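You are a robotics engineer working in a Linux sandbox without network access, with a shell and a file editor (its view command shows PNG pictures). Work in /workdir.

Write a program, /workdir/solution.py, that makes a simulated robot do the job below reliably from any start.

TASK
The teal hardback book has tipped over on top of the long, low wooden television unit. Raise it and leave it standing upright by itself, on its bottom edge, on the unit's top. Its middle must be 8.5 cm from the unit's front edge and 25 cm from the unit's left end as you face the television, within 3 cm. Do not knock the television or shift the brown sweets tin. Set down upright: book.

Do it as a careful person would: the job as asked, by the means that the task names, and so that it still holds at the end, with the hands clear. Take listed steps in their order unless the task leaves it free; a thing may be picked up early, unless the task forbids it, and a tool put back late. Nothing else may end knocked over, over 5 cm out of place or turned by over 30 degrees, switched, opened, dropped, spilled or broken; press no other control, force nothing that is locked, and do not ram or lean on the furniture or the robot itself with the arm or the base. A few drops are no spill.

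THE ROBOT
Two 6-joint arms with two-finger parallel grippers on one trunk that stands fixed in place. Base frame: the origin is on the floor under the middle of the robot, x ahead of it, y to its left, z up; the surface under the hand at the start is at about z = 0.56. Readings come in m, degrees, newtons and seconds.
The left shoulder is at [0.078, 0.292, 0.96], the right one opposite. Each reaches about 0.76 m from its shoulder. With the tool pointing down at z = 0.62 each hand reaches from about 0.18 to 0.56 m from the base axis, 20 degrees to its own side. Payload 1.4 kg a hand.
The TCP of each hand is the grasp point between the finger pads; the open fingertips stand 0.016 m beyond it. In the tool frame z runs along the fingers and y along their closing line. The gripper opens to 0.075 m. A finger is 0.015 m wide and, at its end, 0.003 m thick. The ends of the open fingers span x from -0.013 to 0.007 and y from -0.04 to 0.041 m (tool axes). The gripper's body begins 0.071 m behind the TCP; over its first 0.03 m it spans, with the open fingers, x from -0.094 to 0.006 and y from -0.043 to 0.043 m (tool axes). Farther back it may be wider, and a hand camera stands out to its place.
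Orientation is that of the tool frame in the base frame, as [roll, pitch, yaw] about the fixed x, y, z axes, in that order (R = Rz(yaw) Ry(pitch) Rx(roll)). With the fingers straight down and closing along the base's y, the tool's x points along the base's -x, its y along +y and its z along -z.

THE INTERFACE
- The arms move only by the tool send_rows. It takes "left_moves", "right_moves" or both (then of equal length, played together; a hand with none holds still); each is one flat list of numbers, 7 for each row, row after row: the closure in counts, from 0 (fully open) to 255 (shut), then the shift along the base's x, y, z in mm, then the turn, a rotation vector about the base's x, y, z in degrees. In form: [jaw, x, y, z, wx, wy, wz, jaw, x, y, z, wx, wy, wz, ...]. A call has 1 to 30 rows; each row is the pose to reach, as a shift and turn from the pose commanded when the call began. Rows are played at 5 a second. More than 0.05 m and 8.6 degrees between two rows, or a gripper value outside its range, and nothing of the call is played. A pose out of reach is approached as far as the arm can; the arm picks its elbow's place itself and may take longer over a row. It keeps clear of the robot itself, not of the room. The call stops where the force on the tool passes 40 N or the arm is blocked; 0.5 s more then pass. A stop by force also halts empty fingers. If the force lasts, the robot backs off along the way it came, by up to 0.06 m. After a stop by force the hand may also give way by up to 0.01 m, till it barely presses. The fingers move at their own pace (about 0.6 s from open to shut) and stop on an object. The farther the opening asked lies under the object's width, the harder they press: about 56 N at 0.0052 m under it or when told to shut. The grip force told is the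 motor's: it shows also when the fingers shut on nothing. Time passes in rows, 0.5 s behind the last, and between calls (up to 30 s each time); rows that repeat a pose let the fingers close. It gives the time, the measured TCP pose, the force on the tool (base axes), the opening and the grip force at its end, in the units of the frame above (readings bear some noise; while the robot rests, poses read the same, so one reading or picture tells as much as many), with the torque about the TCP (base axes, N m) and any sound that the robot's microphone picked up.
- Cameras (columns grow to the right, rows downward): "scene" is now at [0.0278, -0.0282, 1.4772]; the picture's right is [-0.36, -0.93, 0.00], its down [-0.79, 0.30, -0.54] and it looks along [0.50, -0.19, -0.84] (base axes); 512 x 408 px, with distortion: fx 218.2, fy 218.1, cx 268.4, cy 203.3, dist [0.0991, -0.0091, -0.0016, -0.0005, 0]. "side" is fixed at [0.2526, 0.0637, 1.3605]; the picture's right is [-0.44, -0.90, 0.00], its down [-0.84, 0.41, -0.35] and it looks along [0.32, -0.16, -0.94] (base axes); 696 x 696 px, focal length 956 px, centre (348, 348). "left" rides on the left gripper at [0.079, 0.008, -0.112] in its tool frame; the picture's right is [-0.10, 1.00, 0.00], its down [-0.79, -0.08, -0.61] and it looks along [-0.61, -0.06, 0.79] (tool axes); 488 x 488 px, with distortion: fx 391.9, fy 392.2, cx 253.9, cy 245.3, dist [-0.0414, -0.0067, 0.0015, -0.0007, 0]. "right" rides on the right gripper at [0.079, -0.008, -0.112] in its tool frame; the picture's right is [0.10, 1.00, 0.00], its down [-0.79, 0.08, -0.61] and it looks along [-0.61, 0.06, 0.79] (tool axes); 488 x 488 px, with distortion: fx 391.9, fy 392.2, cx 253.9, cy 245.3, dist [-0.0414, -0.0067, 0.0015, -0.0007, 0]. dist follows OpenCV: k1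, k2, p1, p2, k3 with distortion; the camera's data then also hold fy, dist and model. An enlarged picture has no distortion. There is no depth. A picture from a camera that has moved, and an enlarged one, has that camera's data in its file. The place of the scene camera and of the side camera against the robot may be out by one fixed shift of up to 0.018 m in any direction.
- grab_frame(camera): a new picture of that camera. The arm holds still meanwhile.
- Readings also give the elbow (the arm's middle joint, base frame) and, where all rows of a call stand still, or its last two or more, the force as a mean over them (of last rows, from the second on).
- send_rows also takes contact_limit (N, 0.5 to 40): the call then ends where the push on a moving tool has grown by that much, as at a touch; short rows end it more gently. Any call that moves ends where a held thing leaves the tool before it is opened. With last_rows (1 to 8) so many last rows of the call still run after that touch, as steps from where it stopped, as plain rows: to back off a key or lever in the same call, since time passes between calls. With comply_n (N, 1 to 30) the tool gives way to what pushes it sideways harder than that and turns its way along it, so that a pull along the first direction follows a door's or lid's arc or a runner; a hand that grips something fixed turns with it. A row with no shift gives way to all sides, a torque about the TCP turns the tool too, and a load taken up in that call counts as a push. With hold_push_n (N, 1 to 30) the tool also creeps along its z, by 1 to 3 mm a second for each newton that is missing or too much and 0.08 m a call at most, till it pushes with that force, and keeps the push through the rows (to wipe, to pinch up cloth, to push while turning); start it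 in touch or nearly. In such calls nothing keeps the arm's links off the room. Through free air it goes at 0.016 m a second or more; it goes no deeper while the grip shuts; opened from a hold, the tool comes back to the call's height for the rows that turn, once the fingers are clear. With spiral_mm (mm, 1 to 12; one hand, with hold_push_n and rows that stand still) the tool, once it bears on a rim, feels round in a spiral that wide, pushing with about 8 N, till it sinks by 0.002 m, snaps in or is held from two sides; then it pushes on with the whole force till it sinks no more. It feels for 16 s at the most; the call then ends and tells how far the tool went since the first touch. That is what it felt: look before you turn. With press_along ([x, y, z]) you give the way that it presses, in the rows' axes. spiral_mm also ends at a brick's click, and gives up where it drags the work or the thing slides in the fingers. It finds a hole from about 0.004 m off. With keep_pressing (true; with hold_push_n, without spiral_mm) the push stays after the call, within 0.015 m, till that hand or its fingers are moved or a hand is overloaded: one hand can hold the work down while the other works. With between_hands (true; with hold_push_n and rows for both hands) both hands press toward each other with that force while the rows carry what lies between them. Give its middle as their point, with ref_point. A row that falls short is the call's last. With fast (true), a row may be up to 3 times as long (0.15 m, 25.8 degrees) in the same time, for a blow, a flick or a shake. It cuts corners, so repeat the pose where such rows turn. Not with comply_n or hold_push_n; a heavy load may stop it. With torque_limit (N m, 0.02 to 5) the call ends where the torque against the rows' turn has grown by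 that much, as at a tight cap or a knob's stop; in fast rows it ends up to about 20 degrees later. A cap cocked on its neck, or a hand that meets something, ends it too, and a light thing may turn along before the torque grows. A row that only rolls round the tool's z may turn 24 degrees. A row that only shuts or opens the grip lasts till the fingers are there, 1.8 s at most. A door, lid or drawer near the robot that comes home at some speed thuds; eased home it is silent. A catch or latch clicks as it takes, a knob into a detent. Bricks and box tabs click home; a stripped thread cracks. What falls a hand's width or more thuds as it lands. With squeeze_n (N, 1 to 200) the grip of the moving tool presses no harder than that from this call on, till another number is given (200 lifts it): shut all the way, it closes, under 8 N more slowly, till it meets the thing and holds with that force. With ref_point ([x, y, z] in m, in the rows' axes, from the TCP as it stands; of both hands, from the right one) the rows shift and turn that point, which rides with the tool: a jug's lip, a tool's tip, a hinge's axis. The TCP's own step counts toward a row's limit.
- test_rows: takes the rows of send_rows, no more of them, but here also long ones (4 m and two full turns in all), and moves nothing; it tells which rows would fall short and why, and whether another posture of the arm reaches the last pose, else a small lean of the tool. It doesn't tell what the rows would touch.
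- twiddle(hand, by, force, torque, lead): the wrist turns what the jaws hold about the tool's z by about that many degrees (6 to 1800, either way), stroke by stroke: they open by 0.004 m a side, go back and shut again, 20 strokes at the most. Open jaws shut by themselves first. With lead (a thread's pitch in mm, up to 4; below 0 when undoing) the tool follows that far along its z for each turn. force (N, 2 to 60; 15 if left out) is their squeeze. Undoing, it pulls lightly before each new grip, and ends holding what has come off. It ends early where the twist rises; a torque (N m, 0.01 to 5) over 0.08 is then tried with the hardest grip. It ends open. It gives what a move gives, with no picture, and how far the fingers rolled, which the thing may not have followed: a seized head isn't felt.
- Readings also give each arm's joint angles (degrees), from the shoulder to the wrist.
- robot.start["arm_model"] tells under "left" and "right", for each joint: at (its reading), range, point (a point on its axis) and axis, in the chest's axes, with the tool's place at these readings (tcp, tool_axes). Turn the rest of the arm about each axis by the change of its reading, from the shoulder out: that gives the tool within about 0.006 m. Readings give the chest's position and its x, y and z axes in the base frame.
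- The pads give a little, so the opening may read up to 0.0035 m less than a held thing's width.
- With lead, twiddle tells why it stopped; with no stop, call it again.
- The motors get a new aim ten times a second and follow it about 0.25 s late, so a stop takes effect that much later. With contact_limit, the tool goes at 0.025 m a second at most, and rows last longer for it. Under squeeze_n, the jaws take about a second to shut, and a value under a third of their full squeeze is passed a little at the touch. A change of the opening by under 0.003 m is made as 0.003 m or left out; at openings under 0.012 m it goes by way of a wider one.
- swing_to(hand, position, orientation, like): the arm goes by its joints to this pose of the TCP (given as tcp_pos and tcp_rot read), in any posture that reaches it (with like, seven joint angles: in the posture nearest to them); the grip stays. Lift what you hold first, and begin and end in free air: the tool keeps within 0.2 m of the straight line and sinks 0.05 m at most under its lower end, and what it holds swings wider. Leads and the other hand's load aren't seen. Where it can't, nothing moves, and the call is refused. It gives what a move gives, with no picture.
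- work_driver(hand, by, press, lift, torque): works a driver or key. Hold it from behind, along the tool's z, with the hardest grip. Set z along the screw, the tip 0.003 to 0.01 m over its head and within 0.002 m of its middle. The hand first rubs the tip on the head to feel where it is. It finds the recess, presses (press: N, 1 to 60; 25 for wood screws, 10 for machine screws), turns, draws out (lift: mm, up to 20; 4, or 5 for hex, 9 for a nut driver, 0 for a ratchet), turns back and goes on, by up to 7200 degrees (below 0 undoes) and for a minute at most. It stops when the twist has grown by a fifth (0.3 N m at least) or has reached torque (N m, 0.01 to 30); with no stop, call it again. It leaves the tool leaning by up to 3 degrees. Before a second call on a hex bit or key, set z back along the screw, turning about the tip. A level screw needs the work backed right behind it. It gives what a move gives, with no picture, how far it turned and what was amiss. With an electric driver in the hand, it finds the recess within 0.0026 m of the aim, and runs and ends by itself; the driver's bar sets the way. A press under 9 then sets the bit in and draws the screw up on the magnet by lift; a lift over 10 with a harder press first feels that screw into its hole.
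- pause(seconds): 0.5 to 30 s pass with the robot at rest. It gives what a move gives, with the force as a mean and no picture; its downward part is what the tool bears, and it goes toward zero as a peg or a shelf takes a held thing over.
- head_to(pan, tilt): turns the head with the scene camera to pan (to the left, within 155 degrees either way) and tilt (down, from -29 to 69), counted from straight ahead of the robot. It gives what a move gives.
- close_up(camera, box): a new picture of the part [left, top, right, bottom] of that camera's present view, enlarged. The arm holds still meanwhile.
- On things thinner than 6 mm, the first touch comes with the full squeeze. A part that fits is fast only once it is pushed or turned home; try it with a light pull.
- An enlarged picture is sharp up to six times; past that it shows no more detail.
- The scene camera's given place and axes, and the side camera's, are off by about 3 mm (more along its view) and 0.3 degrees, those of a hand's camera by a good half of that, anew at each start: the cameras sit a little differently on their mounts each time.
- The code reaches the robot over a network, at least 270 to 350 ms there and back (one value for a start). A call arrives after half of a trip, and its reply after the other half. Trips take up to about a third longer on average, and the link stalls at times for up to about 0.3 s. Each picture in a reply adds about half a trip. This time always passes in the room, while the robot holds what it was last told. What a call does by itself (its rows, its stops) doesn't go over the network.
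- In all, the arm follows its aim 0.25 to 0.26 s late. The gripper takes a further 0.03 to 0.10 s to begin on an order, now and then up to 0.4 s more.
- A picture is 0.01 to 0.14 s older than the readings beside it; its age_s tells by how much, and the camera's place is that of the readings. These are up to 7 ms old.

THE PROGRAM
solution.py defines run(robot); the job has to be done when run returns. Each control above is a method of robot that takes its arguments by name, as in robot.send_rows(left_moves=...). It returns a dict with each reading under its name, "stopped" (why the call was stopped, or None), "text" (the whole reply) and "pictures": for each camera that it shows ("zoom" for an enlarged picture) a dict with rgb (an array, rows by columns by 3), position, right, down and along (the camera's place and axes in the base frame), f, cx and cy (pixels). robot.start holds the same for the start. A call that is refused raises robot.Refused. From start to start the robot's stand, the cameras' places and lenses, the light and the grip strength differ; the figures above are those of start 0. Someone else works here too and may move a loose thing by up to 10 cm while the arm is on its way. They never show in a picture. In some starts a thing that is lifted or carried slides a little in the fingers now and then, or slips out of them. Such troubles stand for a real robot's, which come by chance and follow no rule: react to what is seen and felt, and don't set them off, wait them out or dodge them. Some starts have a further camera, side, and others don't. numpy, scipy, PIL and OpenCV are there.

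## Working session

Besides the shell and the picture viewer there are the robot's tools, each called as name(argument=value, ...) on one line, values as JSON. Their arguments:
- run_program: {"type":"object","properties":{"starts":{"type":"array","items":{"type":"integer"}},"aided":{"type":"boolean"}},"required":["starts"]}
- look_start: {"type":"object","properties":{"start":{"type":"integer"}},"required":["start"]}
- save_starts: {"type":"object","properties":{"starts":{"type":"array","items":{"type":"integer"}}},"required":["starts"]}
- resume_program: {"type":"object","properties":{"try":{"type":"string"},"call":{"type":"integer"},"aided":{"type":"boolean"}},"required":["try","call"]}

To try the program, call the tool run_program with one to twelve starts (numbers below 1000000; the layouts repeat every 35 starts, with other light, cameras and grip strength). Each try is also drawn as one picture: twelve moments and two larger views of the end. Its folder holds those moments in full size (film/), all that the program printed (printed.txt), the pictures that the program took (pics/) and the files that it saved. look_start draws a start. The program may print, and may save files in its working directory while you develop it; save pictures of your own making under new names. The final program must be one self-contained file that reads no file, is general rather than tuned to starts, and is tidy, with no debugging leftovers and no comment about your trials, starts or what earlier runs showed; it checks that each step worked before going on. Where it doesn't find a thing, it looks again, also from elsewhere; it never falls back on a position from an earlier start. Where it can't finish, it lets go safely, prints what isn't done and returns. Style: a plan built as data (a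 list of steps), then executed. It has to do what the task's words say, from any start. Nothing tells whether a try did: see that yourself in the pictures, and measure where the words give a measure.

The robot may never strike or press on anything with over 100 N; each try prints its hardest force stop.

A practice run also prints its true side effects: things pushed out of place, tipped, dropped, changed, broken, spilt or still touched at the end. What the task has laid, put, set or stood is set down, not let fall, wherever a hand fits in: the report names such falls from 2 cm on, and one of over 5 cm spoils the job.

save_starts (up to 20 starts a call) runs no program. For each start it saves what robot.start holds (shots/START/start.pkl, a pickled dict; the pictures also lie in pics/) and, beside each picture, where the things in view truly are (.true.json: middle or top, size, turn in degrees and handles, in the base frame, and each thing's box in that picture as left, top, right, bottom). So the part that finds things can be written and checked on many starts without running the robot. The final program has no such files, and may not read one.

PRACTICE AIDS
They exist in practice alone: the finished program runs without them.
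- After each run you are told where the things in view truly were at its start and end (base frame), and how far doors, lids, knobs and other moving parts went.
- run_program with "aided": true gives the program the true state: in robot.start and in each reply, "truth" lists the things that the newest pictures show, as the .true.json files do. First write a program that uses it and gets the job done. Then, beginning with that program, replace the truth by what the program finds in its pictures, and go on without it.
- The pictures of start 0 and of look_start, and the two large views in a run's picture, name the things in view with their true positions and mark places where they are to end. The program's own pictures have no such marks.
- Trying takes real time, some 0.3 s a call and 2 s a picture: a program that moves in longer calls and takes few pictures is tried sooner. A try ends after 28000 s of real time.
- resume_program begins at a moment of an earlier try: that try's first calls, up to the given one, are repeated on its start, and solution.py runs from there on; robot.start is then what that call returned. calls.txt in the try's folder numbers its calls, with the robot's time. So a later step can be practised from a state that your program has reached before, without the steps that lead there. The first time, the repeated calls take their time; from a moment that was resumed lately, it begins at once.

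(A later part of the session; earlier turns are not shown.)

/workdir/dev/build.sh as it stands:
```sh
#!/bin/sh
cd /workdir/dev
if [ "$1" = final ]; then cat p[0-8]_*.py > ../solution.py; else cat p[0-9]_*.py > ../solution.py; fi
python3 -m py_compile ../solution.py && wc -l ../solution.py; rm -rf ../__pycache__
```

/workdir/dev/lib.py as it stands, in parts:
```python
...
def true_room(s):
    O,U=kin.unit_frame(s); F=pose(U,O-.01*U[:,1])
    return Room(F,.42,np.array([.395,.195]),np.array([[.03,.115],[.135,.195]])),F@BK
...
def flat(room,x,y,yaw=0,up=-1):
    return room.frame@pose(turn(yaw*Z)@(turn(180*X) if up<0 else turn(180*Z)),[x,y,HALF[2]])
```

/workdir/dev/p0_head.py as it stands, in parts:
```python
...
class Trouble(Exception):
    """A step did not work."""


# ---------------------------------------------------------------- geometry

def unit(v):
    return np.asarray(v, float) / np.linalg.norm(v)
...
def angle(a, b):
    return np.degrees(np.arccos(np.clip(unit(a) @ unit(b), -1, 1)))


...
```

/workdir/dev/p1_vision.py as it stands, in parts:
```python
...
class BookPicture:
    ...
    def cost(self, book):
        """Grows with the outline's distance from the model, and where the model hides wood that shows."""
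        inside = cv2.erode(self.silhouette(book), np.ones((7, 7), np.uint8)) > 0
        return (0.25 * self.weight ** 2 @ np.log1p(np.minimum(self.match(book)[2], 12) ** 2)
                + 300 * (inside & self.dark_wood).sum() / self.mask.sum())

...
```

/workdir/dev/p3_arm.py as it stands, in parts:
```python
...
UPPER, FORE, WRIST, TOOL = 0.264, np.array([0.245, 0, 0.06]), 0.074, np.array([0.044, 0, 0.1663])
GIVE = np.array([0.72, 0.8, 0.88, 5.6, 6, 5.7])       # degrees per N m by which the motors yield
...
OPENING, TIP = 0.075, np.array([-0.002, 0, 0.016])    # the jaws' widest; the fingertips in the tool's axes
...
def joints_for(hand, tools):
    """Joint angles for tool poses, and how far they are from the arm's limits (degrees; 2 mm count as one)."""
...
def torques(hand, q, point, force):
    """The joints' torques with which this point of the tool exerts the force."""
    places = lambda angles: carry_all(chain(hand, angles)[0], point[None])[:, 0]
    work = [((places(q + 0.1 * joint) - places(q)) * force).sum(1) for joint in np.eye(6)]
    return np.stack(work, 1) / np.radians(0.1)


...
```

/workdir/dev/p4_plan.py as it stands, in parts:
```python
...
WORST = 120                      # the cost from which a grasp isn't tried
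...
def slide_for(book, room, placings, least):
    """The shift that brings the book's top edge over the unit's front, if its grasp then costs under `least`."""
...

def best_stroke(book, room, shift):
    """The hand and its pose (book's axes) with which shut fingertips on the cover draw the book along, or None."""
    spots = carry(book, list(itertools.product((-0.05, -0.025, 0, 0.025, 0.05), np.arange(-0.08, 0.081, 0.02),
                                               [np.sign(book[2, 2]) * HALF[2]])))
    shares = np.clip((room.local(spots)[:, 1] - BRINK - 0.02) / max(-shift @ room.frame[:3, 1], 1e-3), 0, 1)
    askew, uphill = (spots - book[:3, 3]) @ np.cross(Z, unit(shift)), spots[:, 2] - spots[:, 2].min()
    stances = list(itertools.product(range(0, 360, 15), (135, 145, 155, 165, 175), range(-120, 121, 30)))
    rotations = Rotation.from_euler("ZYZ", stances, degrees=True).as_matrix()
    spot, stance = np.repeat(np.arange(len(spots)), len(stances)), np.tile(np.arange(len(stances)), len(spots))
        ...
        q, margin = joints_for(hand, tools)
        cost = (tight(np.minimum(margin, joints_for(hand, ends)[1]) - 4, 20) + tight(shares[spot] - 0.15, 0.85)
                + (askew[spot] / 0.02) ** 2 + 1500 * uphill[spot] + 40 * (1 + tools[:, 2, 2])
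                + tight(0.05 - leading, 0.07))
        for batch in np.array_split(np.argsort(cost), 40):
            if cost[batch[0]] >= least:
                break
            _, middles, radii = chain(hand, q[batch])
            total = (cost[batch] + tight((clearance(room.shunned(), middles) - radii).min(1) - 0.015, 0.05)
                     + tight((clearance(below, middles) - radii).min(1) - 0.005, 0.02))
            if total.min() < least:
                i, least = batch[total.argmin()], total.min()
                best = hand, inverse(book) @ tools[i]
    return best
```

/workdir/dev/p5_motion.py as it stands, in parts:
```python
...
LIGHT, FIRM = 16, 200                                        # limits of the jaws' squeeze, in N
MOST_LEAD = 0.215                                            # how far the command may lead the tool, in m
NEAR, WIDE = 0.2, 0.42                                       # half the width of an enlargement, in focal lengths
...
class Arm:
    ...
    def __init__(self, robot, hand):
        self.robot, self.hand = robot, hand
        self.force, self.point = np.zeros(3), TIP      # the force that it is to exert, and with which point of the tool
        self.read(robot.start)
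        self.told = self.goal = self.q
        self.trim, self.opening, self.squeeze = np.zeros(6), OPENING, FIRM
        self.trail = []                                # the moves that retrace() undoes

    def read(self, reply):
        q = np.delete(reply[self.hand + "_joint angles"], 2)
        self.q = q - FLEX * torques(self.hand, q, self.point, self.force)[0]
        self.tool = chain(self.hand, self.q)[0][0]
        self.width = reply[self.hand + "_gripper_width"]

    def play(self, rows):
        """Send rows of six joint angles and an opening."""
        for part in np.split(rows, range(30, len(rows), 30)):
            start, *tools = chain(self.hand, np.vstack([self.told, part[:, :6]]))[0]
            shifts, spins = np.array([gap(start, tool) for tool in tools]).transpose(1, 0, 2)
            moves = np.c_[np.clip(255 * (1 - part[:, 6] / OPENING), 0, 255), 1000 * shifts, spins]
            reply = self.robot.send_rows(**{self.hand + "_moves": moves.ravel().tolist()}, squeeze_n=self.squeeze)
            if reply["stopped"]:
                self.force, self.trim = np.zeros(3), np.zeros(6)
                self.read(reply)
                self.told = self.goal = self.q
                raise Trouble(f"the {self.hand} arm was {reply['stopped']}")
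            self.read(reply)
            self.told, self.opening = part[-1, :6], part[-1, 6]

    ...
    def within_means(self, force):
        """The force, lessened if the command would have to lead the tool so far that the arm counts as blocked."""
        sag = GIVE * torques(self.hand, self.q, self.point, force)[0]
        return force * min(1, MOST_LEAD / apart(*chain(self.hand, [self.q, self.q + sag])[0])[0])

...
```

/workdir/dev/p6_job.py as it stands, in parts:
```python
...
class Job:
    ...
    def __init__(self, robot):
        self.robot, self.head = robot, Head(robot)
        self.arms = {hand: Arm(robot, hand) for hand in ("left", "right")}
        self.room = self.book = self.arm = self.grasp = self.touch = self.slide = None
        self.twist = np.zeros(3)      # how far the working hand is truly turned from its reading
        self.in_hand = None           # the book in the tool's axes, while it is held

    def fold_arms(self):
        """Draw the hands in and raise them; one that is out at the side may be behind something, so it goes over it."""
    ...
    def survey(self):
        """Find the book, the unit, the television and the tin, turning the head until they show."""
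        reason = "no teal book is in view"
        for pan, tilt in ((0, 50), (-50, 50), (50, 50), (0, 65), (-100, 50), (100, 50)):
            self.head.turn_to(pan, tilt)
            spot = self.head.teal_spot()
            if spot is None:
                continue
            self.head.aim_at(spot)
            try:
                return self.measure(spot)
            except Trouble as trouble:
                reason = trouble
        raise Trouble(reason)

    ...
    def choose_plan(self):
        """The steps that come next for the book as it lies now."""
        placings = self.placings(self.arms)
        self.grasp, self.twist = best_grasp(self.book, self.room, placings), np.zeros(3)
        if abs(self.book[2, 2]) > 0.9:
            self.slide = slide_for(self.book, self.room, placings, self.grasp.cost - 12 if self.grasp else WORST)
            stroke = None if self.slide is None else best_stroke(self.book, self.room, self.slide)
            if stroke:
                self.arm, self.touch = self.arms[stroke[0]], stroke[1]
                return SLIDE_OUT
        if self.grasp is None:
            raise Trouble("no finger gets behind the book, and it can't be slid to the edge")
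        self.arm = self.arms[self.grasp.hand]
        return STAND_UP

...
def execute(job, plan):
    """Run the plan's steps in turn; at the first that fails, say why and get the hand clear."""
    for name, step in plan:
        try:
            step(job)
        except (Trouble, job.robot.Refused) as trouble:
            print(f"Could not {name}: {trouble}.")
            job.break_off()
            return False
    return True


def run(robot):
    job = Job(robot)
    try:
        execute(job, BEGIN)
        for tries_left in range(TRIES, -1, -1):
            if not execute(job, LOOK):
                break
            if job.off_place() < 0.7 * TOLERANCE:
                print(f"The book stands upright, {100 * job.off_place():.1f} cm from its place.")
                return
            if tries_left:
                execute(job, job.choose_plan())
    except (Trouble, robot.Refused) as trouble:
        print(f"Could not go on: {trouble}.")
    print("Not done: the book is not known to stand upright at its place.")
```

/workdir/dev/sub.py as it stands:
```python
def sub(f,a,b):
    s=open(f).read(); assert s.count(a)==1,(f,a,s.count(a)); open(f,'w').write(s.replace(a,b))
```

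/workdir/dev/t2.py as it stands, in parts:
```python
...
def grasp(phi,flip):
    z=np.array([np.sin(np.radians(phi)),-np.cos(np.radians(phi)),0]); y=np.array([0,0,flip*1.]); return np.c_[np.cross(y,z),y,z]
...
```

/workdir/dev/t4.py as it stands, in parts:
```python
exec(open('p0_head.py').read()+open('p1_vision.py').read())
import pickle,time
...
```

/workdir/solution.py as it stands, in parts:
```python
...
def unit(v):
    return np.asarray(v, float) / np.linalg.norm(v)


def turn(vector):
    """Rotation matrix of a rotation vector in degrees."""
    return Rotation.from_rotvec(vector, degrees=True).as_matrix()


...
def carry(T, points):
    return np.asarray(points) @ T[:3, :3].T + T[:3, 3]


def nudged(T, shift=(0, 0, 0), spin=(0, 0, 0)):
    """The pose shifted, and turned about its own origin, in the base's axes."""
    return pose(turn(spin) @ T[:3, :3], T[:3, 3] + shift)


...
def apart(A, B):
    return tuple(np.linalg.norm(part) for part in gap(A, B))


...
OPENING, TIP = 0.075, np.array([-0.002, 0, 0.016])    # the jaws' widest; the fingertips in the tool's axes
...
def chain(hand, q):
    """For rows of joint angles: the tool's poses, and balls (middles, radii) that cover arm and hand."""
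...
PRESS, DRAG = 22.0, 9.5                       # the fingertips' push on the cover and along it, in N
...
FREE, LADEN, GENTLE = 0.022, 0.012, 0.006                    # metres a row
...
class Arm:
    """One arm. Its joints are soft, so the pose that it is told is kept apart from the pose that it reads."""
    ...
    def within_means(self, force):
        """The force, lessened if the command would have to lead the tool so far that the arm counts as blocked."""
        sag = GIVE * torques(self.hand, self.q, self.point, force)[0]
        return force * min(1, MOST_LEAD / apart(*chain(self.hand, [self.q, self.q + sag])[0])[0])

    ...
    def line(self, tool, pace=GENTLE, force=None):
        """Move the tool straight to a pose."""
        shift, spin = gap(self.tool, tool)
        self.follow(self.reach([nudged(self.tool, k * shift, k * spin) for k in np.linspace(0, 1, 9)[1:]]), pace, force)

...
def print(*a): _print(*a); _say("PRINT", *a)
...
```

```bash
cd /workdir/dev && grep -h "first choice\|  grasp" ../runs/042_start1007/trace.txt; cat > e1.py <<'EOF'
from sub import sub
sub('p5_motion.py', 'MOST_LEAD = 0.215                                            # how far',
                    'MOST_LEAD = 0.205                                            # how far')
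sub('p5_motion.py', '''        self.trim, self.opening, self.squeeze = np.zeros(6), OPENING, FIRM
''', '''        self.trim, self.opening, self.squeeze, self.most_lead = np.zeros(6), OPENING, FIRM, MOST_LEAD
''')
sub('p5_motion.py', '''            if reply["stopped"]:
                self.force, self.trim''', '''            if reply["stopped"]:
                self.most_lead *= 0.93 if "blocked" in reply["stopped"] else 1
                self.force, self.trim''')
sub('p5_motion.py', 'min(1, MOST_LEAD / apart', 'min(1, self.most_lead / apart')
sub('p6_job.py', '''        self.in_hand = None           # the book in the tool's axes, while it is held
''', '''        self.in_hand = None           # the book in the tool's axes, while it is held
        self.slides = 0               # how often it has been slid; each further slide has to promise more
''')
sub('p6_job.py', '''            self.slide = slide_for(self.book, self.room, placings, self.grasp.cost - 12 if self.grasp else WORST)
''', '''            to_beat = self.grasp.cost - 12 * (1 + self.slides) if self.grasp else WORST
            self.slide = slide_for(self.book, self.room, placings, to_beat)
''')
sub('p6_job.py', '''                self.arm, self.touch = self.arms[stroke[0]], stroke[1]
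''', '''                self.arm, self.touch, self.slides = self.arms[stroke[0]], stroke[1], self.slides + 1
''')
EOF
python3 e1.py; cat p1_vision.py p2_room.py
```

```text
   first choice cost27.3 lean12
   grasp left at[ 24.  106.9   0. ] slant6 way1 skew[-15.   0.   0.] depth27 yaw30 lean12 cost24.8
   grasp left at[ 24.  106.9   0. ] slant6 way1 skew[-15.   0.   0.] depth27 yaw30 lean8 cost24.8
# ---------------------------------------------------------------- pictures

class View:
    """A picture without distortion and colour cast, and the camera that took it."""

    def __init__(self, picture, gains, shift=0):
        self.position = np.array(picture["position"], float) + shift
        self.axes = np.array([picture["right"], picture["down"], picture["along"]], float)
        self.f, self.centre = picture["f"], np.array([picture["cx"], picture["cy"]], float)
        rgb = np.ascontiguousarray(picture["rgb"])
        if "dist" in picture:
            K = np.array([[self.f, 0, self.centre[0]], [0, self.f, self.centre[1]], [0, 0, 1]])
            rgb = cv2.undistort(rgb, K, np.array(picture["dist"], float))
        self.rgb = rgb.astype(np.float32) * np.float32(gains)
        self.smooth = cv2.GaussianBlur(self.rgb, (0, 0), 0.9)
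        self.r, self.g, self.b = np.log(self.smooth + 6).transpose(2, 0, 1)

    def project(self, points):
        local = (np.asarray(points) - self.position) @ self.axes.T
        return self.centre + self.f * local[..., :2] / np.maximum(local[..., 2:], 0.01)

    def rays(self, pixels):
        flat = (np.asarray(pixels, float) - self.centre) / self.f
        return np.concatenate([flat, np.ones_like(flat[..., :1])], -1) @ self.axes

    def at_height(self, pixels, z):
        rays = self.rays(pixels)
        return self.position + rays * (z - self.position[2]) / np.minimum(rays[..., 2:], -0.05)

    def sample(self, image, points):
        """The picture's values where the points show; nan outside it."""
        uv = self.project(points).astype(np.float32)
        return cv2.remap(image.astype(np.float32), uv[..., 0], uv[..., 1], cv2.INTER_LINEAR,
                         borderMode=cv2.BORDER_CONSTANT, borderValue=(np.nan,) * 4)

    def teal(self):
        ramp = lambda value, low, high: np.clip((value - low) / (high - low), 0, 1)
        return (ramp(np.minimum(self.g, self.b + 0.05) - self.r, 0.05, 0.27)
                * ramp(self.b - self.g, 0.32, 0.16))

    def wood(self):
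        return (self.r - self.b > 0.24) & (self.r - self.g > 0.06)

    def blue(self):
        return (self.b - self.g > 0.3) & (self.b - self.r > 0.7)


def grey_gains(rgb):
    """Colour gains that make the commonest nearly grey shade in the picture grey."""
    small = cv2.blur(np.ascontiguousarray(rgb).astype(np.float32), (5, 5))[::3, ::3].reshape(-1, 3)
    small = np.log(small[(small.min(1) > 18) & (small.max(1) < 245)])
    tint = small[:, [0, 2]] - small[:, [1]]
    cast = np.zeros(2)
    for reach in (0.25, 0.15, 0.1, 0.07):
        near = np.linalg.norm(tint - cast, axis=1) < reach
        if near.sum() > 30:
            cast = np.median(tint[near], axis=0)
    return np.exp([-cast[0], 0, -cast[1]])


def blobs(mask, least):
    """The mask's connected parts of at least so many pixels, the largest first."""
    _, labels, stats, _ = cv2.connectedComponentsWithStats(mask.astype(np.uint8))
    order = 1 + np.argsort(-stats[1:, cv2.CC_STAT_AREA])
    return [labels == i for i in order if stats[i, cv2.CC_STAT_AREA] >= least]


def pixels_of(mask):
    return np.argwhere(mask)[:, ::-1].astype(float)


def outline(score, mask, most):
    """Points on the mask's outer border, where the score passes a half, and their outward normals."""
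    borders, _ = cv2.findContours(mask.astype(np.uint8), cv2.RETR_EXTERNAL, cv2.CHAIN_APPROX_NONE)
    points = np.concatenate(borders)[:, 0]
    height, width = mask.shape
    points = points[(points > 2).all(1) & (points < [width - 3, height - 3]).all(1)]
    points = points[::len(points) // most + 1]
    soft = cv2.GaussianBlur(score.astype(np.float32), (0, 0), 1.2)
    slope = np.stack(np.gradient(soft)[::-1], -1)[points[:, 1], points[:, 0]]
    steep = np.linalg.norm(slope, axis=1)
    points, normals = points[steep > 0.04], -slope[steep > 0.04] / steep[steep > 0.04, None]
    return points + 0.5 * normals, normals


# ---------------------------------------------------------------- finding the book

def teal_edges(eye):
    """Where teal ends on the book, seen from the eye (book's axes): (end, end, a teal point)."""
    w, h, t = HALF
    hinge = ROUND - w
    sides = [(np.array([hinge, h]), np.array([w, h]), np.array([0, 1.])),
             (np.array([hinge, -h]), np.array([w, -h]), np.array([0, -1.])),
             (np.array([w, -h]), np.array([w, h]), np.array([1., 0]))]
    edges = []

    def add(a, b, z, inward):
        edges.append([[*a, z], [*b, z], np.array([*(a + b) / 2, z]) + 0.002 * np.array(inward)])

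    for s in (1, -1):
        cover_seen = s * eye[2] > t
        for a, b, out in sides:
            side_seen = (eye[:2] - a) @ out > 0
            if cover_seen and side_seen:
                add(a, b, s * (t - BOARD), (0, 0, s))
            elif cover_seen:
                add(a, b, s * t, (*-out, 0))
            elif side_seen:
                add(a, b, s * t, (0, 0, -s))
                add(a - SQUARE * out, b - SQUARE * out, s * (t - BOARD), (0, 0, s))
    arc = np.array([[hinge + 0.01, t], [hinge, t], [-w, 0.35 * t], [-w, -0.35 * t], [hinge, -t], [hinge + 0.01, -t]])
    facets = [(a, b, unit([b[1] - a[1], a[0] - b[0]])) for a, b in zip(arc, arc[1:])]
    seen = [(eye[[0, 2]] - a) @ out > 0 for a, _, out in facets]
    for i in range(4):
        if seen[i] != seen[i + 1]:
            x, z = arc[i + 1]
            inside = arc[i] if seen[i] else arc[i + 2]
            edges.append([[x, -h, z], [x, h, z], [inside[0], 0, inside[1]]])
    for (a, b, out), facet_seen in zip(facets[1:4], seen[1:4]):
        for s in (1, -1):
            if facet_seen or s * eye[1] > h:
                x, z = (a + b) / 2
                inside = [x, s * (h - 0.002), z] if facet_seen else [x + 0.002, s * h, z]
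                edges.append([[a[0], s * h, a[1]], [b[0], s * h, b[1]], inside])
    return np.array(edges)


class BookPicture:
    """The teal outline in one view, to which the book's pose is fitted.

    Hollows in the outline count by `hollows` only, as printing and fingers make some of them.
    """

    def __init__(self, view, hollows=0.4):
        self.view = view
        score = view.teal()
        by_screen = cv2.dilate(view.blue().astype(np.uint8), np.ones((9, 9), np.uint8)) > 0
        self.parts = [part for part in blobs(score > 0.5, 25) if by_screen[part].mean() < 0.6]
        self.mask = np.any([np.zeros(score.shape, bool), *self.parts], axis=0)
        self.dark_wood = view.wood() & (view.g < np.median(view.g[view.wood()]) + 0.2)
        if self.parts:
            self.points, self.normals = outline(score, self.mask, 420)
            hull = cv2.convexHull(pixels_of(self.mask).astype(np.int32))
            self.weight = np.array([1 if cv2.pointPolygonTest(hull, point, True) < 2.5 else hollows
                                    for point in self.points.tolist()])
        self.blank = not self.parts or len(self.points) < 20

    def lines(self, book, edges):
        a, b, inside = self.view.project(carry(book, edges)).transpose(1, 0, 2)
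        length = np.linalg.norm(b - a, axis=1) + 1e-6
        along = (b - a) / length[:, None]
        out = along[:, ::-1] * [1, -1]
        out *= np.where(((inside - a) * out).sum(1) > 0, -1, 1)[:, None]
        return a, along, length, out

    def match(self, book):
        """For each outline point the nearest edge that faces its way, and how far off it is."""
        edges = teal_edges(carry(inverse(book), self.view.position))
        a, along, length, out = self.lines(book, edges)
        offset = self.points[:, None] - a
        run = (offset * along).sum(2)
        distance = np.hypot((offset * out).sum(2), run - np.clip(run, 0, length))
        distance[self.normals @ out.T < 0.7] = 1e3
        return edges, distance.argmin(1), distance.min(1)

    def misfit(self, book, edges, nearest):
        a, along, length, out = (part[nearest] for part in self.lines(book, edges))
        run = ((self.points - a) * along).sum(1)
        return np.stack([((self.points - a) * out).sum(1), 0.5 * (run - np.clip(run, 0, length))])

    def fit(self, guess, prior, reach):
        """Fit the pose, starting with matches up to `reach` metres off; prior(pose) gives more residuals."""
        book = guess
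        scale = max(reach * self.view.f / np.linalg.norm(guess[:3, 3] - self.view.position), 1.5)
        steps = np.diag([1e-4] * 3 + [0.02] * 3)
        for scale in [*np.geomspace(scale, 1.2, 14), 1.2, 1.2, 1.2]:
            edges, nearest, distance = self.match(book)
            weight = 0.5 * self.weight / scale / (1 + (distance / scale) ** 2)

            def residuals(T):
                return np.concatenate([(self.misfit(T, edges, nearest) * weight).ravel(), prior(T)])

            now = residuals(book)
            J = np.array([residuals(nudged(book, s[:3], s[3:])) - now for s in steps]).T
            damping = np.diag(np.diag(steps) / np.repeat([0.05, 15], 3)) ** 2
            change = -steps @ np.linalg.solve(J.T @ J + damping, J.T @ now)
            book = nudged(book, change[:3], change[3:])
        return book

    def silhouette(self, book):
        mask = np.zeros(self.mask.shape, np.uint8)
        corners = np.clip(self.view.project(carry(book, CORNERS)), -5000, 5000)
        cv2.fillConvexPoly(mask, cv2.convexHull(np.round(corners).astype(np.int32)), 1)
        return mask

    def cost(self, book):
        """Grows with the outline's distance from the model, and where the model hides wood that shows."""
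        inside = cv2.erode(self.silhouette(book), np.ones((7, 7), np.uint8)) > 0
        return (0.25 * self.weight ** 2 @ np.log1p(np.minimum(self.match(book)[2], 12) ** 2)
                + 300 * (inside & self.dark_wood).sum() / self.mask.sum())

    def support(self, book):
        """The share of the outline on the model's edges, and of the teal inside the model."""
        inside = cv2.dilate(self.silhouette(book), np.ones((5, 5), np.uint8)) > 0
        on_edges = np.average(self.match(book)[2] < 2, weights=self.weight ** 2)
        return on_edges, (inside & self.mask).sum() / self.mask.sum()

    def shows(self, book, share=0.6):
        """Whether the teal is a book of this pose, of whose outline at least that share is in plain view."""
        return not self.blank and np.all(np.array(self.support(book)) > [share, 0.93])


def near(guess, shift, spin):
    """A prior that keeps a pose near the guess."""
    def prior(T):
        moved, turned = gap(guess, T)
        return np.concatenate([moved / shift, turned / spin])
    return prior


def lowest(book):
    return carry(book, CORNERS)[:, 2].min()


def resting(height, slack):
    """A prior that keeps the book's lowest corner on the top."""
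    return lambda T: np.array([(lowest(T) - height) / slack])


def starting_poses(picture, height):
    """Rough poses of a book that rests on the top where the teal shows: lying, propped or standing."""
    spot = pixels_of(blobs(picture.mask, 1)[0]).mean(0)
    stances = [turn(lean * Y) for lean in (0, 20, -20)] + [turn(90 * X), turn(90 * Y)]
    for stance, yaw in itertools.product(stances, range(0, 180, 20)):
        rotation = turn(yaw * Z) @ stance
        yield pose(rotation, picture.view.at_height(spot, height - lowest(pose(rotation))))


def best_fit(picture, starts, prior, reach):
    """The best fit from these starts, then from round about it: the covers' thin edges leave false fits close by."""
    if picture.blank:
        raise Trouble("nothing teal is in view")

    def best(guesses, reach):
        return min((picture.fit(guess, prior, reach) for guess in guesses),
                   key=lambda T: picture.cost(T) + (prior(T) ** 2).sum())

    book = best(starts, reach)
    return best([book] + [nudged(book, spin=4 * sign * axis) for sign in (1, -1) for axis in book[:3, :3].T], 0.006)


def markings(view, book):
    """How plainly the cover that shows has the hinge's groove by the spine, and whether it is printed."""
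    side = np.sign(carry(inverse(book), view.position)[2])
    x, y = np.meshgrid(np.arange(-74, 75) / 1000, np.linspace(-0.1, 0.1, 60))
    points = carry(book, np.stack([x, y, np.full_like(x, side * HALF[2])], -1))
    shade, teal = np.nan_to_num(view.sample(view.g, points)), view.sample(view.teal(), points) > 0.5
    groove = np.minimum(shade[:, :14], shade[:, 8:22]) - shade[:, 4:18]
    return np.median(groove, axis=0).max(), np.mean(~teal & (shade > np.median(shade) + 0.25)) > 0.02


def find_book(picture, height, slack, before=None):
    """The pose of the book that rests on the top.

    Its outline is nearly the same four ways round.  Which way it is follows from the pose that
    it had before, if it has turned but little, or else from the groove and the front's printing.
    """
    prior = resting(height, slack)
    book = best_fit(picture, starting_poses(picture, height), prior, 0.05)
    twins = [book @ pose(turn(180 * axis)) for axis in (0 * Z, Z, X, Y)]
    alike = [twin for twin in twins if before is not None and apart(twin, before)[1] < 30]
    if alike:
        return best_fit(picture, alike, prior, 0.012)
    fits = [best_fit(picture, [twin], prior, 0.012) for twin in twins[:2]]
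    book = max(fits, key=lambda T: markings(picture.view, T)[0])
    front_shows = carry(inverse(book), picture.view.position)[2] > 0
    return book if markings(picture.view, book)[1] == front_shows else book @ pose(turn(180 * X))


# ---------------------------------------------------------------- finding the furniture

def densest(values, width):
    """The middle of the window of this width that holds most values, and which values those are."""
    if len(values) == 0:
        return 0.0, np.zeros(0, bool)
    ordered = np.sort(values)
    first = np.argmax(np.searchsorted(ordered, ordered + width) - np.arange(len(ordered)))
    inside = (values >= ordered[first]) & (values < ordered[first] + width)
    return values[inside].mean(), inside


def find_unit(view, height, spot):
    """The unit's frame and depth, from its outline against the walls and the seam at its front edge."""
    tint = cv2.GaussianBlur(view.r - view.b, (0, 0), 1.2)
    wood = view.wood() & (view.g < np.percentile(view.g, 75))
    parts = blobs(cv2.morphologyEx(wood.astype(np.uint8), cv2.MORPH_OPEN, np.ones((3, 3))), 1500)
    if not parts:
        raise Trouble("no wooden top is in view")
    pixels, normals = outline(wood, np.any(parts, axis=0), 4000)
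    beyond = np.clip(np.round(pixels + 5 * normals).astype(int), 0, np.array(wood.shape[::-1]) - 1)
    against_wall = np.abs(tint[beyond[:, 1], beyond[:, 0]]) < 0.2
    pixels, normals = pixels[against_wall], normals[against_wall]
    points = view.at_height(pixels, height)[:, :2] - spot[:2]
    tangents = view.at_height(pixels + normals[:, ::-1] * [1, -1], height)[:, :2] - spot[:2] - points
    normals = tangents[:, ::-1] * [1, -1] / np.linalg.norm(tangents, axis=1)[:, None]
    eye = view.position[:2] - spot[:2]

    def side(out, among):
        chosen = points[among & (normals @ out > 0.8) & (points @ out > 0)]
        offset, inside = densest(chosen @ out, 0.006)
        return offset, chosen[inside]

    def sides(yaw):
        along, inward = turn(yaw * Z)[:2, :2].T
        back, on_back = side(inward, True)
        end, on_end = side(-along, np.abs(points @ inward - back + 0.15) < 0.16)
        return (end, on_end, back, on_back), np.sqrt(len(on_end) * len(on_back)) * (eye @ inward < 0)

    yaw = max(np.arange(0, 360, 0.5), key=lambda yaw: sides(yaw)[1])
    end, on_end, back, on_back = sides(yaw)[0]
    if min(len(on_end), len(on_back)) < 30 or np.linalg.norm(on_end[:, None] - on_back, axis=2).min() > 0.04:
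        raise Trouble("the corner of the unit's left end and back edge doesn't show")
    frame = pose(turn(yaw * Z), [*spot[:2], height]) @ pose(position=[-end, back, 0])

    xs, ys = np.meshgrid(np.arange(0.01, 0.5, 0.002), np.arange(-0.7, -0.25, 0.001))
    best = (0, None)
    for slant in np.arange(-2, 2.1, 0.25):
        tilted = frame @ pose(turn(slant * Z))
        grid = carry(tilted, np.stack([xs, ys, 0 * xs], -1))
        shade, wooden = view.sample(view.g, grid), view.sample(wood, grid) > 0.5
        seam = np.minimum(np.roll(shade, 5, 0), np.roll(shade, -5, 0)) - shade
        seam = np.where(np.roll(wooden, 5, 0) & np.roll(wooden, -5, 0), np.clip(np.nan_to_num(seam), 0, 0.3), 0).sum(1)
        if seam.max() > best[0]:
            best = (seam.max(), carry(tilted, [0.2, ys[seam.argmax(), 0], 0]), slant)
    if best[0] < 7:
        raise Trouble("the unit's front edge doesn't show")
    frame = frame @ pose(turn(best[2] / 2 * Z))
    end = np.median(carry(inverse(frame), np.c_[on_end + spot[:2], np.full(len(on_end), height)])[:, 0])
    depth = -carry(inverse(frame), best[1])[1]
    return frame @ pose(position=[end, -depth, 0]), depth


def find_television(view, frame):
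    """The lower left corner of the television's screen, in the unit's frame."""
    parts = blobs(view.blue(), 150)
    if not parts:
        raise Trouble("the television isn't in view")
    pixels = pixels_of(np.any(parts, axis=0))
    front = np.percentile(carry(inverse(frame), view.at_height(pixels, frame[2, 3] + SCREEN_FOOT))[:, 1], 0.3)
    eye, rays = carry(inverse(frame), view.position), view.rays(pixels) @ frame[:3, :3]
    rays = rays[rays[:, 1] > 0.05]
    return np.array([np.percentile(eye[0] + rays[:, 0] * (front - eye[1]) / rays[:, 1], 0.3), front])


def find_tin(picture, book, frame, depth):
    """Two corners of a box round the tin, in the unit's frame: its red lid shows, or else the book hides it."""
    view, cell = picture.view, 0.002
    xs, ys = np.meshgrid(np.arange(-0.04, 0.5, cell), np.arange(-0.04, depth, cell))
    grid = carry(frame, np.stack([xs, ys, np.full_like(xs, TIN[2])], -1))
    redness = view.r - view.g
    red = view.sample(redness, grid) > 1.5 * np.median(redness[view.wood()]) + 0.12
    if red.sum() < 10:
        return None
    bare = ~(view.sample(picture.silhouette(book), grid) > 0.5)
    score = cv2.blur(np.where(red, 40.0, -1.0 * bare), tuple(np.round(TIN[:2] / cell).astype(int)))
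    best = score > score.max() - 0.01
    return np.percentile(np.c_[xs[best], ys[best]], [0, 100], axis=0) + np.outer([-1, 1], TIN[:2] / 2 + 0.004)
```

```bash
cd /workdir/dev && cat > e2.py <<'EOF'
from sub import sub
sub('p0_head.py', '''    """A step did not work."""

''', '''    """A step did not work."""


FAULTS = (Trouble, ValueError, IndexError, cv2.error)     # the last three come of pictures that show too little

''')
sub('p6_job.py', '''            except Trouble as trouble:
                reason = trouble''', '''            except FAULTS as trouble:
                reason = trouble''')
sub('p6_job.py', 'except (Trouble, job.robot.Refused) as trouble:', 'except (*FAULTS, job.robot.Refused) as trouble:')
sub('p6_job.py', 'except (Trouble, robot.Refused) as trouble:', 'except (*FAULTS, robot.Refused) as trouble:')
EOF
python3 e2.py && ./build.sh && sed -n 25,38p p0_head.py
```

```text
1551 ../solution.py
CORNERS = HALF * np.array(list(itertools.product((-1, 1), repeat=3)))
X, Y, Z = np.eye(3)


class Trouble(Exception):
    """A step did not work."""


FAULTS = (Trouble, ValueError, IndexError, cv2.error)     # the last three come of pictures that show too little


# ---------------------------------------------------------------- geometry

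def unit(v):
```

resume_program(try="035_start1007", call=45, aided=true)

```text
start 1007: the program ran to its end; ended at 348 s after 74 calls; force stops 0; side effects: none; picture: runs/043_start1007/film.png
truly, at the start (base frame, m): book middle [0.641, 0.091, 0.6], turned 48.0 degrees; television middle [0.332, -0.42, 0.8], turned -132.0 degrees; sweets tin middle [0.73, 0.124, 0.577], turned 138.0 degrees; television cord middle [0.639, -0.301, 0.592]; television plug middle [0.782, -0.219, 0.78], turned -132.0 degrees
truly, at the end (base frame, m): book middle [0.567, 0.041, 0.677], turned 158.0 degrees; television rack top top [0.637, 0.113, 0.56], turned -132.0 degrees
truly, parts that move: toy cupboard right door turns from 0 (shut) to 100 (open) degrees: 0 at the start, 0 to 0 on the way, 0 at the end; toy cupboard left door turns from 0 (shut) to 100 (open) degrees: 0 at the start, 0 to 0 on the way, 0 at the end
Could not draw the book over the front edge: the left arm was stopped in row 14 (left hand): the arm was blocked (hand on something outside); the commanded pose is now the measured one.
The book stands upright, 0.4 cm from its place.
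```

```bash
cd /workdir && grep -A8 '^\* draw' runs/043_start1007/trace.txt | cut -c1-420; grep -B2 -A4 '^\* draw' runs/011_start0/trace.txt runs/017_start0/trace.txt runs/018_start12/trace.txt -h| cut -c1-220; grep -n "PRESS\|DRAG" runs/017_start0/solution.py runs/018_start12/solution.py
```

```text
* draw the book over the front edge (call 18)
     #19 l q[23.4 80.7 63.4 12.4 98.3 80. ] e[-0.1 -0.5  0.4 -0.7 -0.2  0. ] mm[ 3.2 -1.   4.2] deg0.9 w0.0 F[-0.   0.  -2.4] R[ 5 -1  3]
     #20 l q[23.4 79.9 64.3 11.1 98.1 80. ] e[ 0.  -0.7  0.9 -1.3 -0.2  0. ] mm[ 3.2 -2.   5. ] deg1.2 w0.0 F[-0.   0.  -6.4] R[-4  2 11]
     #21 l q[23.4 78.9 65.  10.  97.8 80.2] e[ 0.  -1.1  0.8 -1.1 -0.3  0.2] mm[ 4.7 -3.   8.4] deg1.5 w0.0 F[ -0.    0.  -12.8] R[ 0  0 19]
   !! call 22 send_rows stopped in row 14 (left hand): the arm was blocked (hand on something outside); the commanded pose is now the measured one | time: 214.2 left_tcp_pos: [0.5589, 0.0659, 0.6122] left_tcp_rot: [-150.8, 10.1, -117.0] left_contact_force: [-3.8, 1.3, 3.3] left_wrist_torque: [-0.11, -0.1, 0.02] left_gripper_width: 0.0 left_grip_force: 35.3 left_joint angles: [22.7, 76.1, 0.0, 78.9, -5.0, 96.7, 81.3] 
     #22 l q[22.7 76.1 78.9 -5.  96.7 81.3] e[0. 0. 0. 0. 0. 0.] mm[0. 0. 0.] deg0.0 w0.0 F[0. 0. 0.] R[-4  1  3]
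PRINT Could not draw the book over the front edge: the left arm was stopped in row 14 (left hand): the arm was blocked (hand on something outside); the commanded pose is now the measured one.
     #23 l q[22.7 76.1 78.8 -2.6 96.8 80.9] e[ 0.   0.  -0.1  2.4  0.1 -0.4] mm[-7.8  3.6 -4.4] deg2.4 w0.0 F[0. 0. 0.] R[-4  2  4]
     #24 l q[22.6 68.4 83.8  4.5 97.  80.3] e[-0.1  1.2 -0.   3.2  0.2 -0.6] mm[-17.1   8.9 -16.4] deg4.5 w0.0 F[0. 0. 0.] R[ 4 -2 -4]
   #27 check_unmoved c[224.3 152.7  15.3] up[ -0.1  -0.1 -89.9] yaw-6 low-1.0 sup[0.84, 1.0] TRUE [0.575, -0.083, 0.576] yaw-131.0 tilt90 z[0.56, 0.592] tin [0.69, 0.006, 0.577]
   stroke right [ 29.8  44.2 -28.1] z [-52.2  23.7 -81.9] shift [ -0.  -99.6   0. ]
* draw the book over the front edge (call 27)
     #28 r q[ 25.5  74.8  82.7 -12.9  96.2  38.5] e[ 0.1 -1.1 -0.   0.3  0.2 -0.1] mm[5.5 2.6 9.4] deg0.9 w0.0 F[0. 0. 0.]
     #30 r q[ 25.4  73.4  83.  -14.8  94.9  38.6] e[-0.  -2.5  0.3 -1.6 -1.1  0. ] mm[16.3 11.  25.3] deg4.0 w0.0 F[ -0.  -0. -15.]
     #31 r q[ 27.5  72.9  85.2 -17.6  99.4  41. ] e[-1.6 -2.1  0.3 -3.4  1.4 -0.6] mm[29.7 -5.8 24.8] deg5.7 w0.0 F[ -4.4   5.4 -15. ]
   #32 find_again c[227.  144.8  24. ] up[  1.1  -2.9 -86.9] yaw-7 low0.5 sup[0.67, 1.0] TRUE [0.575, -0.083, 0.576] yaw-37.0 tilt90 z[0.56, 0.592] tin [0.69, 0.006, 0.577]
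--
   #14 check_unmoved c[225.9 152.6  16.2] up[ -0.   -0.1 -89.9] yaw-6 low0.0 sup[0.83, 1.0] TRUE [0.575, -0.083, 0.576] yaw-131.0 tilt90 z[0.56, 0.592] tin [0.69, 0.006, 0.577]
   stroke right [ 28.3   6.6 -28.1] z [-44.5  36.2 -81.9] shift [ -0.  -99.6   0. ]
* draw the book over the front edge (call 14)
     #15 r q[ 23.3  75.1  81.7 -10.9 103.1  48.9] e[ 0.2 -1.6  1.8 -1.5  0.1 -0.3] mm[1.6 2.5 9. ] deg1.3 w0.0 F[0. 0. 0.] R[-4 -2  4]
     #16 r q[ 23.4  73.9  83.5 -14.5 102.8  48.8] e[ 0.1 -1.2  1.8 -3.6 -0.3 -0.1] mm[6.2 4.6 9.8] deg3.0 w0.0 F[-0.  -0.  -8.4] R[-1 -1 12]
     #17 r q[ 23.7  72.8  85.9 -18.7 102.7  48.8] e[ 0.3 -1.1  2.4 -4.2 -0.1  0. ] mm[3.  4.8 8. ] deg2.9 w0.0 F[ -0.   -0.  -16.8] R[-1 -1 21]
   !! call 18 send_rows stopped in row 25 (right hand): the arm was blocked (hand on something outside); the commanded pose is now the measured one | time: 155.2 left_tcp_pos: [0.3155, 0.1678, 1.5758] left_tcp_rot: [-19.
--
   #14 check_unmoved c[219.9 169.5  17.1] up[ -0.1  -0.5 -89.5] yaw-5 low0.0 sup[0.8, 1.0] TRUE [0.645, -0.119, 0.576] yaw-147.0 tilt90 z[0.56, 0.592] tin [0.746, -0.024, 0.577]
   stroke right [ 55.3  23.2 -28. ] z [-52.7  22.5 -81.9] shift [  -0.  -116.6    0. ]
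* draw the book over the front edge (call 14)
     #15 r q[19.4 78.9 71.1 -5.2 92.5  3.6] e[ 0.  -0.2 -0.1  0.  -0.  -0. ] mm[1.8 0.7 2.2] deg0.3 w0.0 F[0. 0. 0.] R[-4 -2  4]
     #16 r q[19.4 77.8 71.5 -6.3 92.3  3.4] e[ 0.  -1.1  0.4 -1.1 -0.2 -0.2] mm[ 7.8  3.2 10.9] deg1.9 w0.0 F[-0.  -0.  -8.4] R[-4 -1 15]
     #17 r q[19.4 76.5 72.1 -7.  92.2  3.2] e[-0.  -1.2  0.6 -0.7 -0.1 -0.2] mm[5.2 2.  9.9] deg1.3 w0.0 F[ -0.   -0.  -16.8] R[-2  0 24]
   !! call 18 send_rows stopped in row 26 (right hand): the arm was blocked (hand on something outside); the commanded pose is now the measured one | time: 154.9 left_tcp_pos: [0.3135, 0.1677, 1.5797] left_tcp_rot: [-19.
runs/017_start0/solution.py:792:PRESS, DRAG = 24.0, 11.0            # the fingertips' push on the cover and along it, in N
runs/017_start0/solution.py:1062:            arm.line(arm.tool, force=-share * PRESS * Z)
runs/017_start0/solution.py:1071:            arm.line(aim, force=DRAG * way - PRESS * Z)
runs/018_start12/solution.py:792:PRESS, DRAG = 24.0, 11.0            # the fingertips' push on the cover and along it, in N
runs/018_start12/solution.py:1062:            arm.line(arm.tool, force=-share * PRESS * Z)
runs/018_start12/solution.py:1071:            arm.line(aim, force=DRAG * way - PRESS * Z)
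```

```bash
cd /workdir/dev && sed -n 60,70p ../runs/043_start1007/calls.txt; cat p[0-6]_*.py > ../solution.py; cat >> ../solution.py <<'EOF'

def run(robot):
    np.set_printoptions(precision=1, suppress=True, linewidth=200)
    arm = Arm(robot, "left"); arm.opening = 0
    way = turn(-42 * Z) @ -Y
    way = unit([-0.743, 0.669, 0])
    def say(tag):
        r = np.delete(last[0]["left_joint angles"], 2)
        l = apart(*chain("left", [r, arm.told])[0])
        print(tag, "F", arm.force, "dq", arm.told - r, "lead %.0f %.1f" % (l[0] * 1000, l[1]), "tip", carry(arm.tool, TIP) * 1000, "R", np.array(last[0]["left_contact_force"]))
    last = [None]
    class Spy:
        def send_rows(self, **k):
            last[0] = robot.send_rows(**k); return last[0]
    arm.robot = Spy()
    push = arm.within_means(DRAG * way - PRESS * Z)
    for share in (0.15, 0.4, 0.8):
        arm.line(arm.tool, LADEN, share * push * Z); say(share)
    aim = arm.tool
    try:
        for k in np.arange(0.25, 2.6, 0.25):
            arm.line(nudged(aim, min(k, 1) * 0.022 * way), LADEN, push * Z * (0.8 + 0.2 * k) + min(k, 1) * push * [1, 1, 0]); say(k)
    except Trouble as t:
        print(t)
EOF
```

```text
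60 197.8 s send_rows
61 200.9 s send_rows
62 201.2 s close_up
63 203.7 s send_rows
64 205.5 s send_rows
65 207.6 s send_rows
66 210.0 s send_rows
67 214.2 s send_rows
68 215.6 s send_rows
69 217.8 s send_rows
70 224.7 s send_rows
```

resume_program(try="043_start1007", call=63, aided=true)

```text
start 1007: the program ran to its end; ended at 219 s after 7 calls; force stops 0; side effects: books book5 is still touched; picture: runs/044_start1007/film.png
truly, at the start (base frame, m): book middle [0.641, 0.091, 0.6], turned 48.0 degrees; television middle [0.332, -0.42, 0.8], turned -132.0 degrees; sweets tin middle [0.73, 0.124, 0.577], turned 138.0 degrees; television cord middle [0.639, -0.301, 0.592]; television plug middle [0.782, -0.219, 0.78], turned -132.0 degrees
truly, at the end (base frame, m): book middle [0.574, 0.071, 0.576], turned -39.0 degrees; television rack top top [0.637, 0.113, 0.56], turned -132.0 degrees; sweets tin middle [0.73, 0.124, 0.577], turned 138.0 degrees; toy cupboard left door middle [0.578, 0.2, 0.332], turned to 0.0 degrees (shut 0.0, open 100.0); toy cupboard right door middle [0.41, 0.015, 0.332], turned to 0.0 degrees (shut 0.0, open 100.0); television cord middle [0.639, -0.301, 0.592]; television plug middle [0.782, -0.219, 0.78], turned -132.0 degrees
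truly, parts that move: toy cupboard right door turns from 0 (shut) to 100 (open) degrees: 0 at the start, 0 to 0 on the way, 0 at the end; toy cupboard left door turns from 0 (shut) to 100 (open) degrees: 0 at the start, 0 to 0 on the way, 0 at the end
0.15 F [-0.   0.  -2.4] dq [ 0.2  1.2  1.1  1.   0.7 -0.2] lead 26 3.4 tip [577.1  60.3 597.1] R [-4.6  2.2 10.4]
0.4 F [-0.   0.  -6.4] dq [ 0.2  3.1  2.5  2.8  1.2 -0.5] lead 65 8.5 tip [581.4  58.2 602.9] R [-2.8  1.7 12.9]
0.8 F [ -0.    0.  -12.8] dq [ 0.3  6.   4.8  5.7  2.2 -0.9] lead 126 16.7 tip [586.7  55.7 610.9] R [-1.2  0.3 21.4]
0.25 F [ -1.3   1.2 -13.6] dq [ 0.1  5.5  5.5  9.7  3.2 -1.9] lead 142 21.2 tip [587.   56.9 612.3] R [ 3.2 -1.7 18.4]
0.5 F [ -2.6   2.3 -14.4] dq [-0.2  6.2  6.1 14.3  4.4 -2.5] lead 172 27.4 tip [589.4  56.  615.8] R [ 4.6 -4.1 17.7]
0.75 F [ -3.9   3.5 -15.2] dq [-0.5  6.7  7.6 18.5  5.3 -3.3] lead 204 33.7 tip [592.1  56.  618.9] R [ 6.7 -5.3 17.4]
the left arm was stopped in row 6 (left hand): the arm was blocked (hand on something outside); the commanded pose is now the measured one
```

```bash
cd /workdir/dev && ./build.sh && cat t28.py; cat lib.py | head -60
```

```text
1551 ../solution.py
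from t27 import *
th=np.radians(13.8); w=np.array([np.cos(th),0,-np.sin(th)]); h=np.array([0,-1.,0])
for s in map(int,sys.argv[1:]):
    room,book=true_room(s); P=placings_for(room)
    for name,b in (('init',book),('back',room.frame@pose(turn(-3*Z)@np.c_[w,h,np.cross(w,h)],[.2045,.1847,.035])),('flat',flat(room,.225,.16)),('drop',flat(room,.253,.023,18))):
        g=best_grasp(b,room,P); sh=slide_for(b,room,P,g.cost-12 if g else WORST)
        if sh is not None: b=nudged(b,sh); g=best_grasp(b,room,P)
        d=describe(g,b,room); corners=carry(b,CORNERS); pivot=CORNERS[np.argmin(corners[:,2]-.1*np.linalg.norm(corners-(b@g.entry)[:3,3],axis=1))]
        sq=b@g.entry@inverse(g.held); sq=nudged(sq,carry(b,pivot)-carry(sq,pivot)); b=nudged(sq,max(room.frame[2,3]-lowest(sq),0)*Z)
        rise=next(r for r in np.arange(0,.2,.004) if clearance(room.solids(),carry(b,BOOK_SKIN)+r*Z).min()>.024)
        print('%2d'%s,name,d,'m%.0f'%joints_for(g.hand,nudged(b,rise*Z)@g.held)[1],'\n      ',report(g.hand,room,nudged(b,rise*Z),inverse(g.held),g.yaw,g.lean),flush=True)
import glob,pickle,time,sys,warnings
warnings.simplefilter('ignore')
exec(''.join(open(f).read() for f in sorted(glob.glob('/workdir/dev/p[0-8]_*.py'))))
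import kin
np.set_printoptions(precision=3,suppress=True,linewidth=220)
th=np.radians(18.5); _w=np.array([np.cos(th),0,-np.sin(th)]); _h=np.array([0,-1.,0]); BK=pose(np.c_[_w,_h,np.cross(_w,_h)],[.164,.111,.04])
def true_room(s):
    O,U=kin.unit_frame(s); F=pose(U,O-.01*U[:,1])
    return Room(F,.42,np.array([.395,.195]),np.array([[.03,.115],[.135,.195]])),F@BK
def describe(g,book,room):
    z=g.held[:3,2]; sk=turn_of(inverse(g.held)@g.entry)
    return f"{g.hand[0]} x{g.held[0,3]*1000:4.0f} slant{np.degrees(np.arctan2(z[0],-z[1])):4.0f} way{g.held[2,1]:3.0f} skew{sk[0]:4.0f}{sk[2]:4.0f} depth{1000*(HALF[1]-carry(g.held,TIP)[1]):3.0f} hc{hold_cost(g.held):3.0f} room{jaw_room(g.entry[None],book,room)[1][0]*1000:3.0f} pick{min(joints_for(g.hand,book@g.entry)[1],joints_for(g.hand,book@backed_out(g.entry))[1]):3.0f} yaw{g.yaw:4.0f} lean{g.lean:3.0f} place{joints_for(g.hand,letting_go(placed(room,g.yaw,g.lean),g.lean,g.held))[1]:3.0f} cost{g.cost:5.1f}"
def load(run):
    L=pickle.load(open(glob.glob(f'/workdir/runs/{run}*/log.pkl')[0],'rb'))
    for l in L: l['pic']['rgb']=cv2.imdecode(l['pic']['rgb'],1)
    return L
def view_of(l):
    return View(l['pic'],grey_gains(l['pic']['rgb'][-110:])) if l['cam'] in('left','right') else View(l['pic'],l['gains'],l['shift'])
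WAYS=holds()
EYE=np.array([.03,0,1.48])
def placings_for(room): return {h:placing_costs(h,room,EYE,WAYS) for h in('left','right')}
def flat(room,x,y,yaw=0,up=-1):
    return room.frame@pose(turn(yaw*Z)@(turn(180*X) if up<0 else turn(180*Z)),[x,y,HALF[2]])
```

```bash
cd /workdir/dev && cat > t34.py <<'EOF'
from lib import *
src=open('p4_plan.py').read()
i=src.index('def best_stroke'); alt=src[i:].replace('def best_stroke','def alt_stroke').replace('''            total = (cost[batch] +''','''            sag = GIVE * torques(hand, q[batch], TIP, DRAG * unit(shift) - PRESS * Z)
            total = (cost[batch] + np.maximum(np.hypot(sag[:, 1:4].sum(1), sag[:, 4]) - 30, 0) ** 2 / 6 +''')
exec(alt)
def info(st,b,sh):
    if st is None: return 'None'.ljust(50)
    T=b@st[1]; q,m=joints_for(st[0],T); sag=GIVE*torques(st[0],q,TIP,DRAG*unit(sh)-PRESS*Z)[0]
    l=apart(*chain(st[0],[q,q+sag])[0])
    return "%s spot%4.0f%4.0f lead%4.0f/%2.0f m%3.0f down%3.0f ahead%4.0f"%(st[0][0],*(st[1][:2,3]*1000),l[0]*1000,l[1],m,angle(T[:3,2],-Z),1000*T[:3,:3]@(TOOL+TIP)@unit(sh))
for s in (0,2,5,9,12,17,18,20,21,24,27,33):
    room,_=true_room(s)
    for x,y,d in ((.225,.16,.1),(.225,.076,.022)):
        b=flat(room,x,y,-8); sh=-d*room.frame[:3,1]
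        print('%2d'%s,y,info(best_stroke(b,room,sh),b,sh),'|',info(alt_stroke(b,room,sh),b,sh),flush=True)
EOF
python3 t34.py
```

```text
 0 0.16 r spot  29   0 lead 197/31 m 22 down 15 ahead -71 | r spot  29   0 lead 197/31 m 22 down 15 ahead -71
 0 0.076 r spot   4 -22 lead 192/29 m 22 down 15 ahead -49 | r spot   4 -22 lead 192/29 m 22 down 15 ahead -49
 2 0.16 r spot   7  18 lead 245/37 m 17 down 25 ahead -56 | r spot  29  39 lead 212/32 m 14 down 15 ahead -63
 2 0.076 r spot   6  -5 lead 223/33 m 20 down 25 ahead -16 | r spot  29  -1 lead 197/30 m 19 down 15 ahead -63
 5 0.16 r spot   7  19 lead 258/39 m 16 down 25 ahead -59 | r spot  58  22 lead 216/33 m 22 down 25 ahead -39
 5 0.076 r spot   5   6 lead 231/35 m 22 down 25 ahead -13 | r spot  29  -2 lead 205/31 m 21 down 15 ahead -52
 9 0.16 l spot  22  27 lead 289/47 m 19 down 25 ahead -67 | r spot  54  18 lead 214/32 m 14 down 15 ahead -45
 9 0.076 l spot  -3   5 lead 246/41 m 27 down 15 ahead -37 | r spot  30 -14 lead 223/34 m 20 down 25 ahead -19
12 0.16 r spot  31  21 lead 233/36 m 21 down 25 ahead -88 | r spot  58  23 lead 203/31 m 17 down 25 ahead -44
12 0.076 r spot   7 -22 lead 238/36 m 24 down 25 ahead -53 | r spot  29 -22 lead 205/31 m 17 down 15 ahead -48
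17 0.16 r spot   1  -1 lead 147/25 m 29 down  5 ahead -51 | r spot   1  -1 lead 147/25 m 29 down  5 ahead -51
17 0.076 r spot   2 -20 lead 116/20 m 50 down  5 ahead -39 | r spot   2 -20 lead 116/20 m 50 down  5 ahead -39
18 0.16 r spot   7  19 lead 255/39 m 19 down 25 ahead -61 | r spot  57  24 lead 206/32 m 20 down 25 ahead -46
18 0.076 r spot   5 -14 lead 234/36 m 23 down 25 ahead -16 | r spot  29  -1 lead 202/31 m 23 down 15 ahead -53
20 0.16 r spot   1  -1 lead 148/26 m 25 down  5 ahead -52 | r spot   1  -1 lead 148/26 m 25 down  5 ahead -52
20 0.076 r spot   2 -21 lead 116/20 m 51 down  5 ahead -39 | r spot   2 -21 lead 116/20 m 51 down  5 ahead -39
21 0.16 r spot  32  18 lead 244/37 m 22 down 25 ahead -54 | r spot  58  41 lead 205/31 m 18 down 25 ahead -37
21 0.076 r spot  31   5 lead 219/33 m 25 down 25 ahead  -9 | r spot  31   5 lead 219/33 m 25 down 25 ahead  -9
24 0.16 l spot   2   1 lead 185/31 m 47 down  5 ahead -12 | l spot   2   1 lead 185/31 m 47 down  5 ahead -12
24 0.076 l spot   2 -19 lead 170/30 m 40 down  5 ahead -22 | l spot   2 -19 lead 170/30 m 40 down  5 ahead -22
27 0.16 l spot  30  44 lead 306/49 m 17 down 25 ahead -88 | r spot  61  42 lead 249/37 m 15 down 35 ahead -22
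27 0.076 l spot   7   4 lead 283/46 m 26 down 25 ahead -68 | r spot  55 -14 lead 232/35 m 15 down 25 ahead -19
33 0.16 r spot  35  23 lead 248/38 m 19 down 35 ahead -30 | r spot  58  42 lead 211/32 m 15 down 25 ahead -38
33 0.076 r spot  31   6 lead 225/34 m 23 down 25 ahead -10 | r spot  31   6 lead 225/34 m 23 down 25 ahead -10
```

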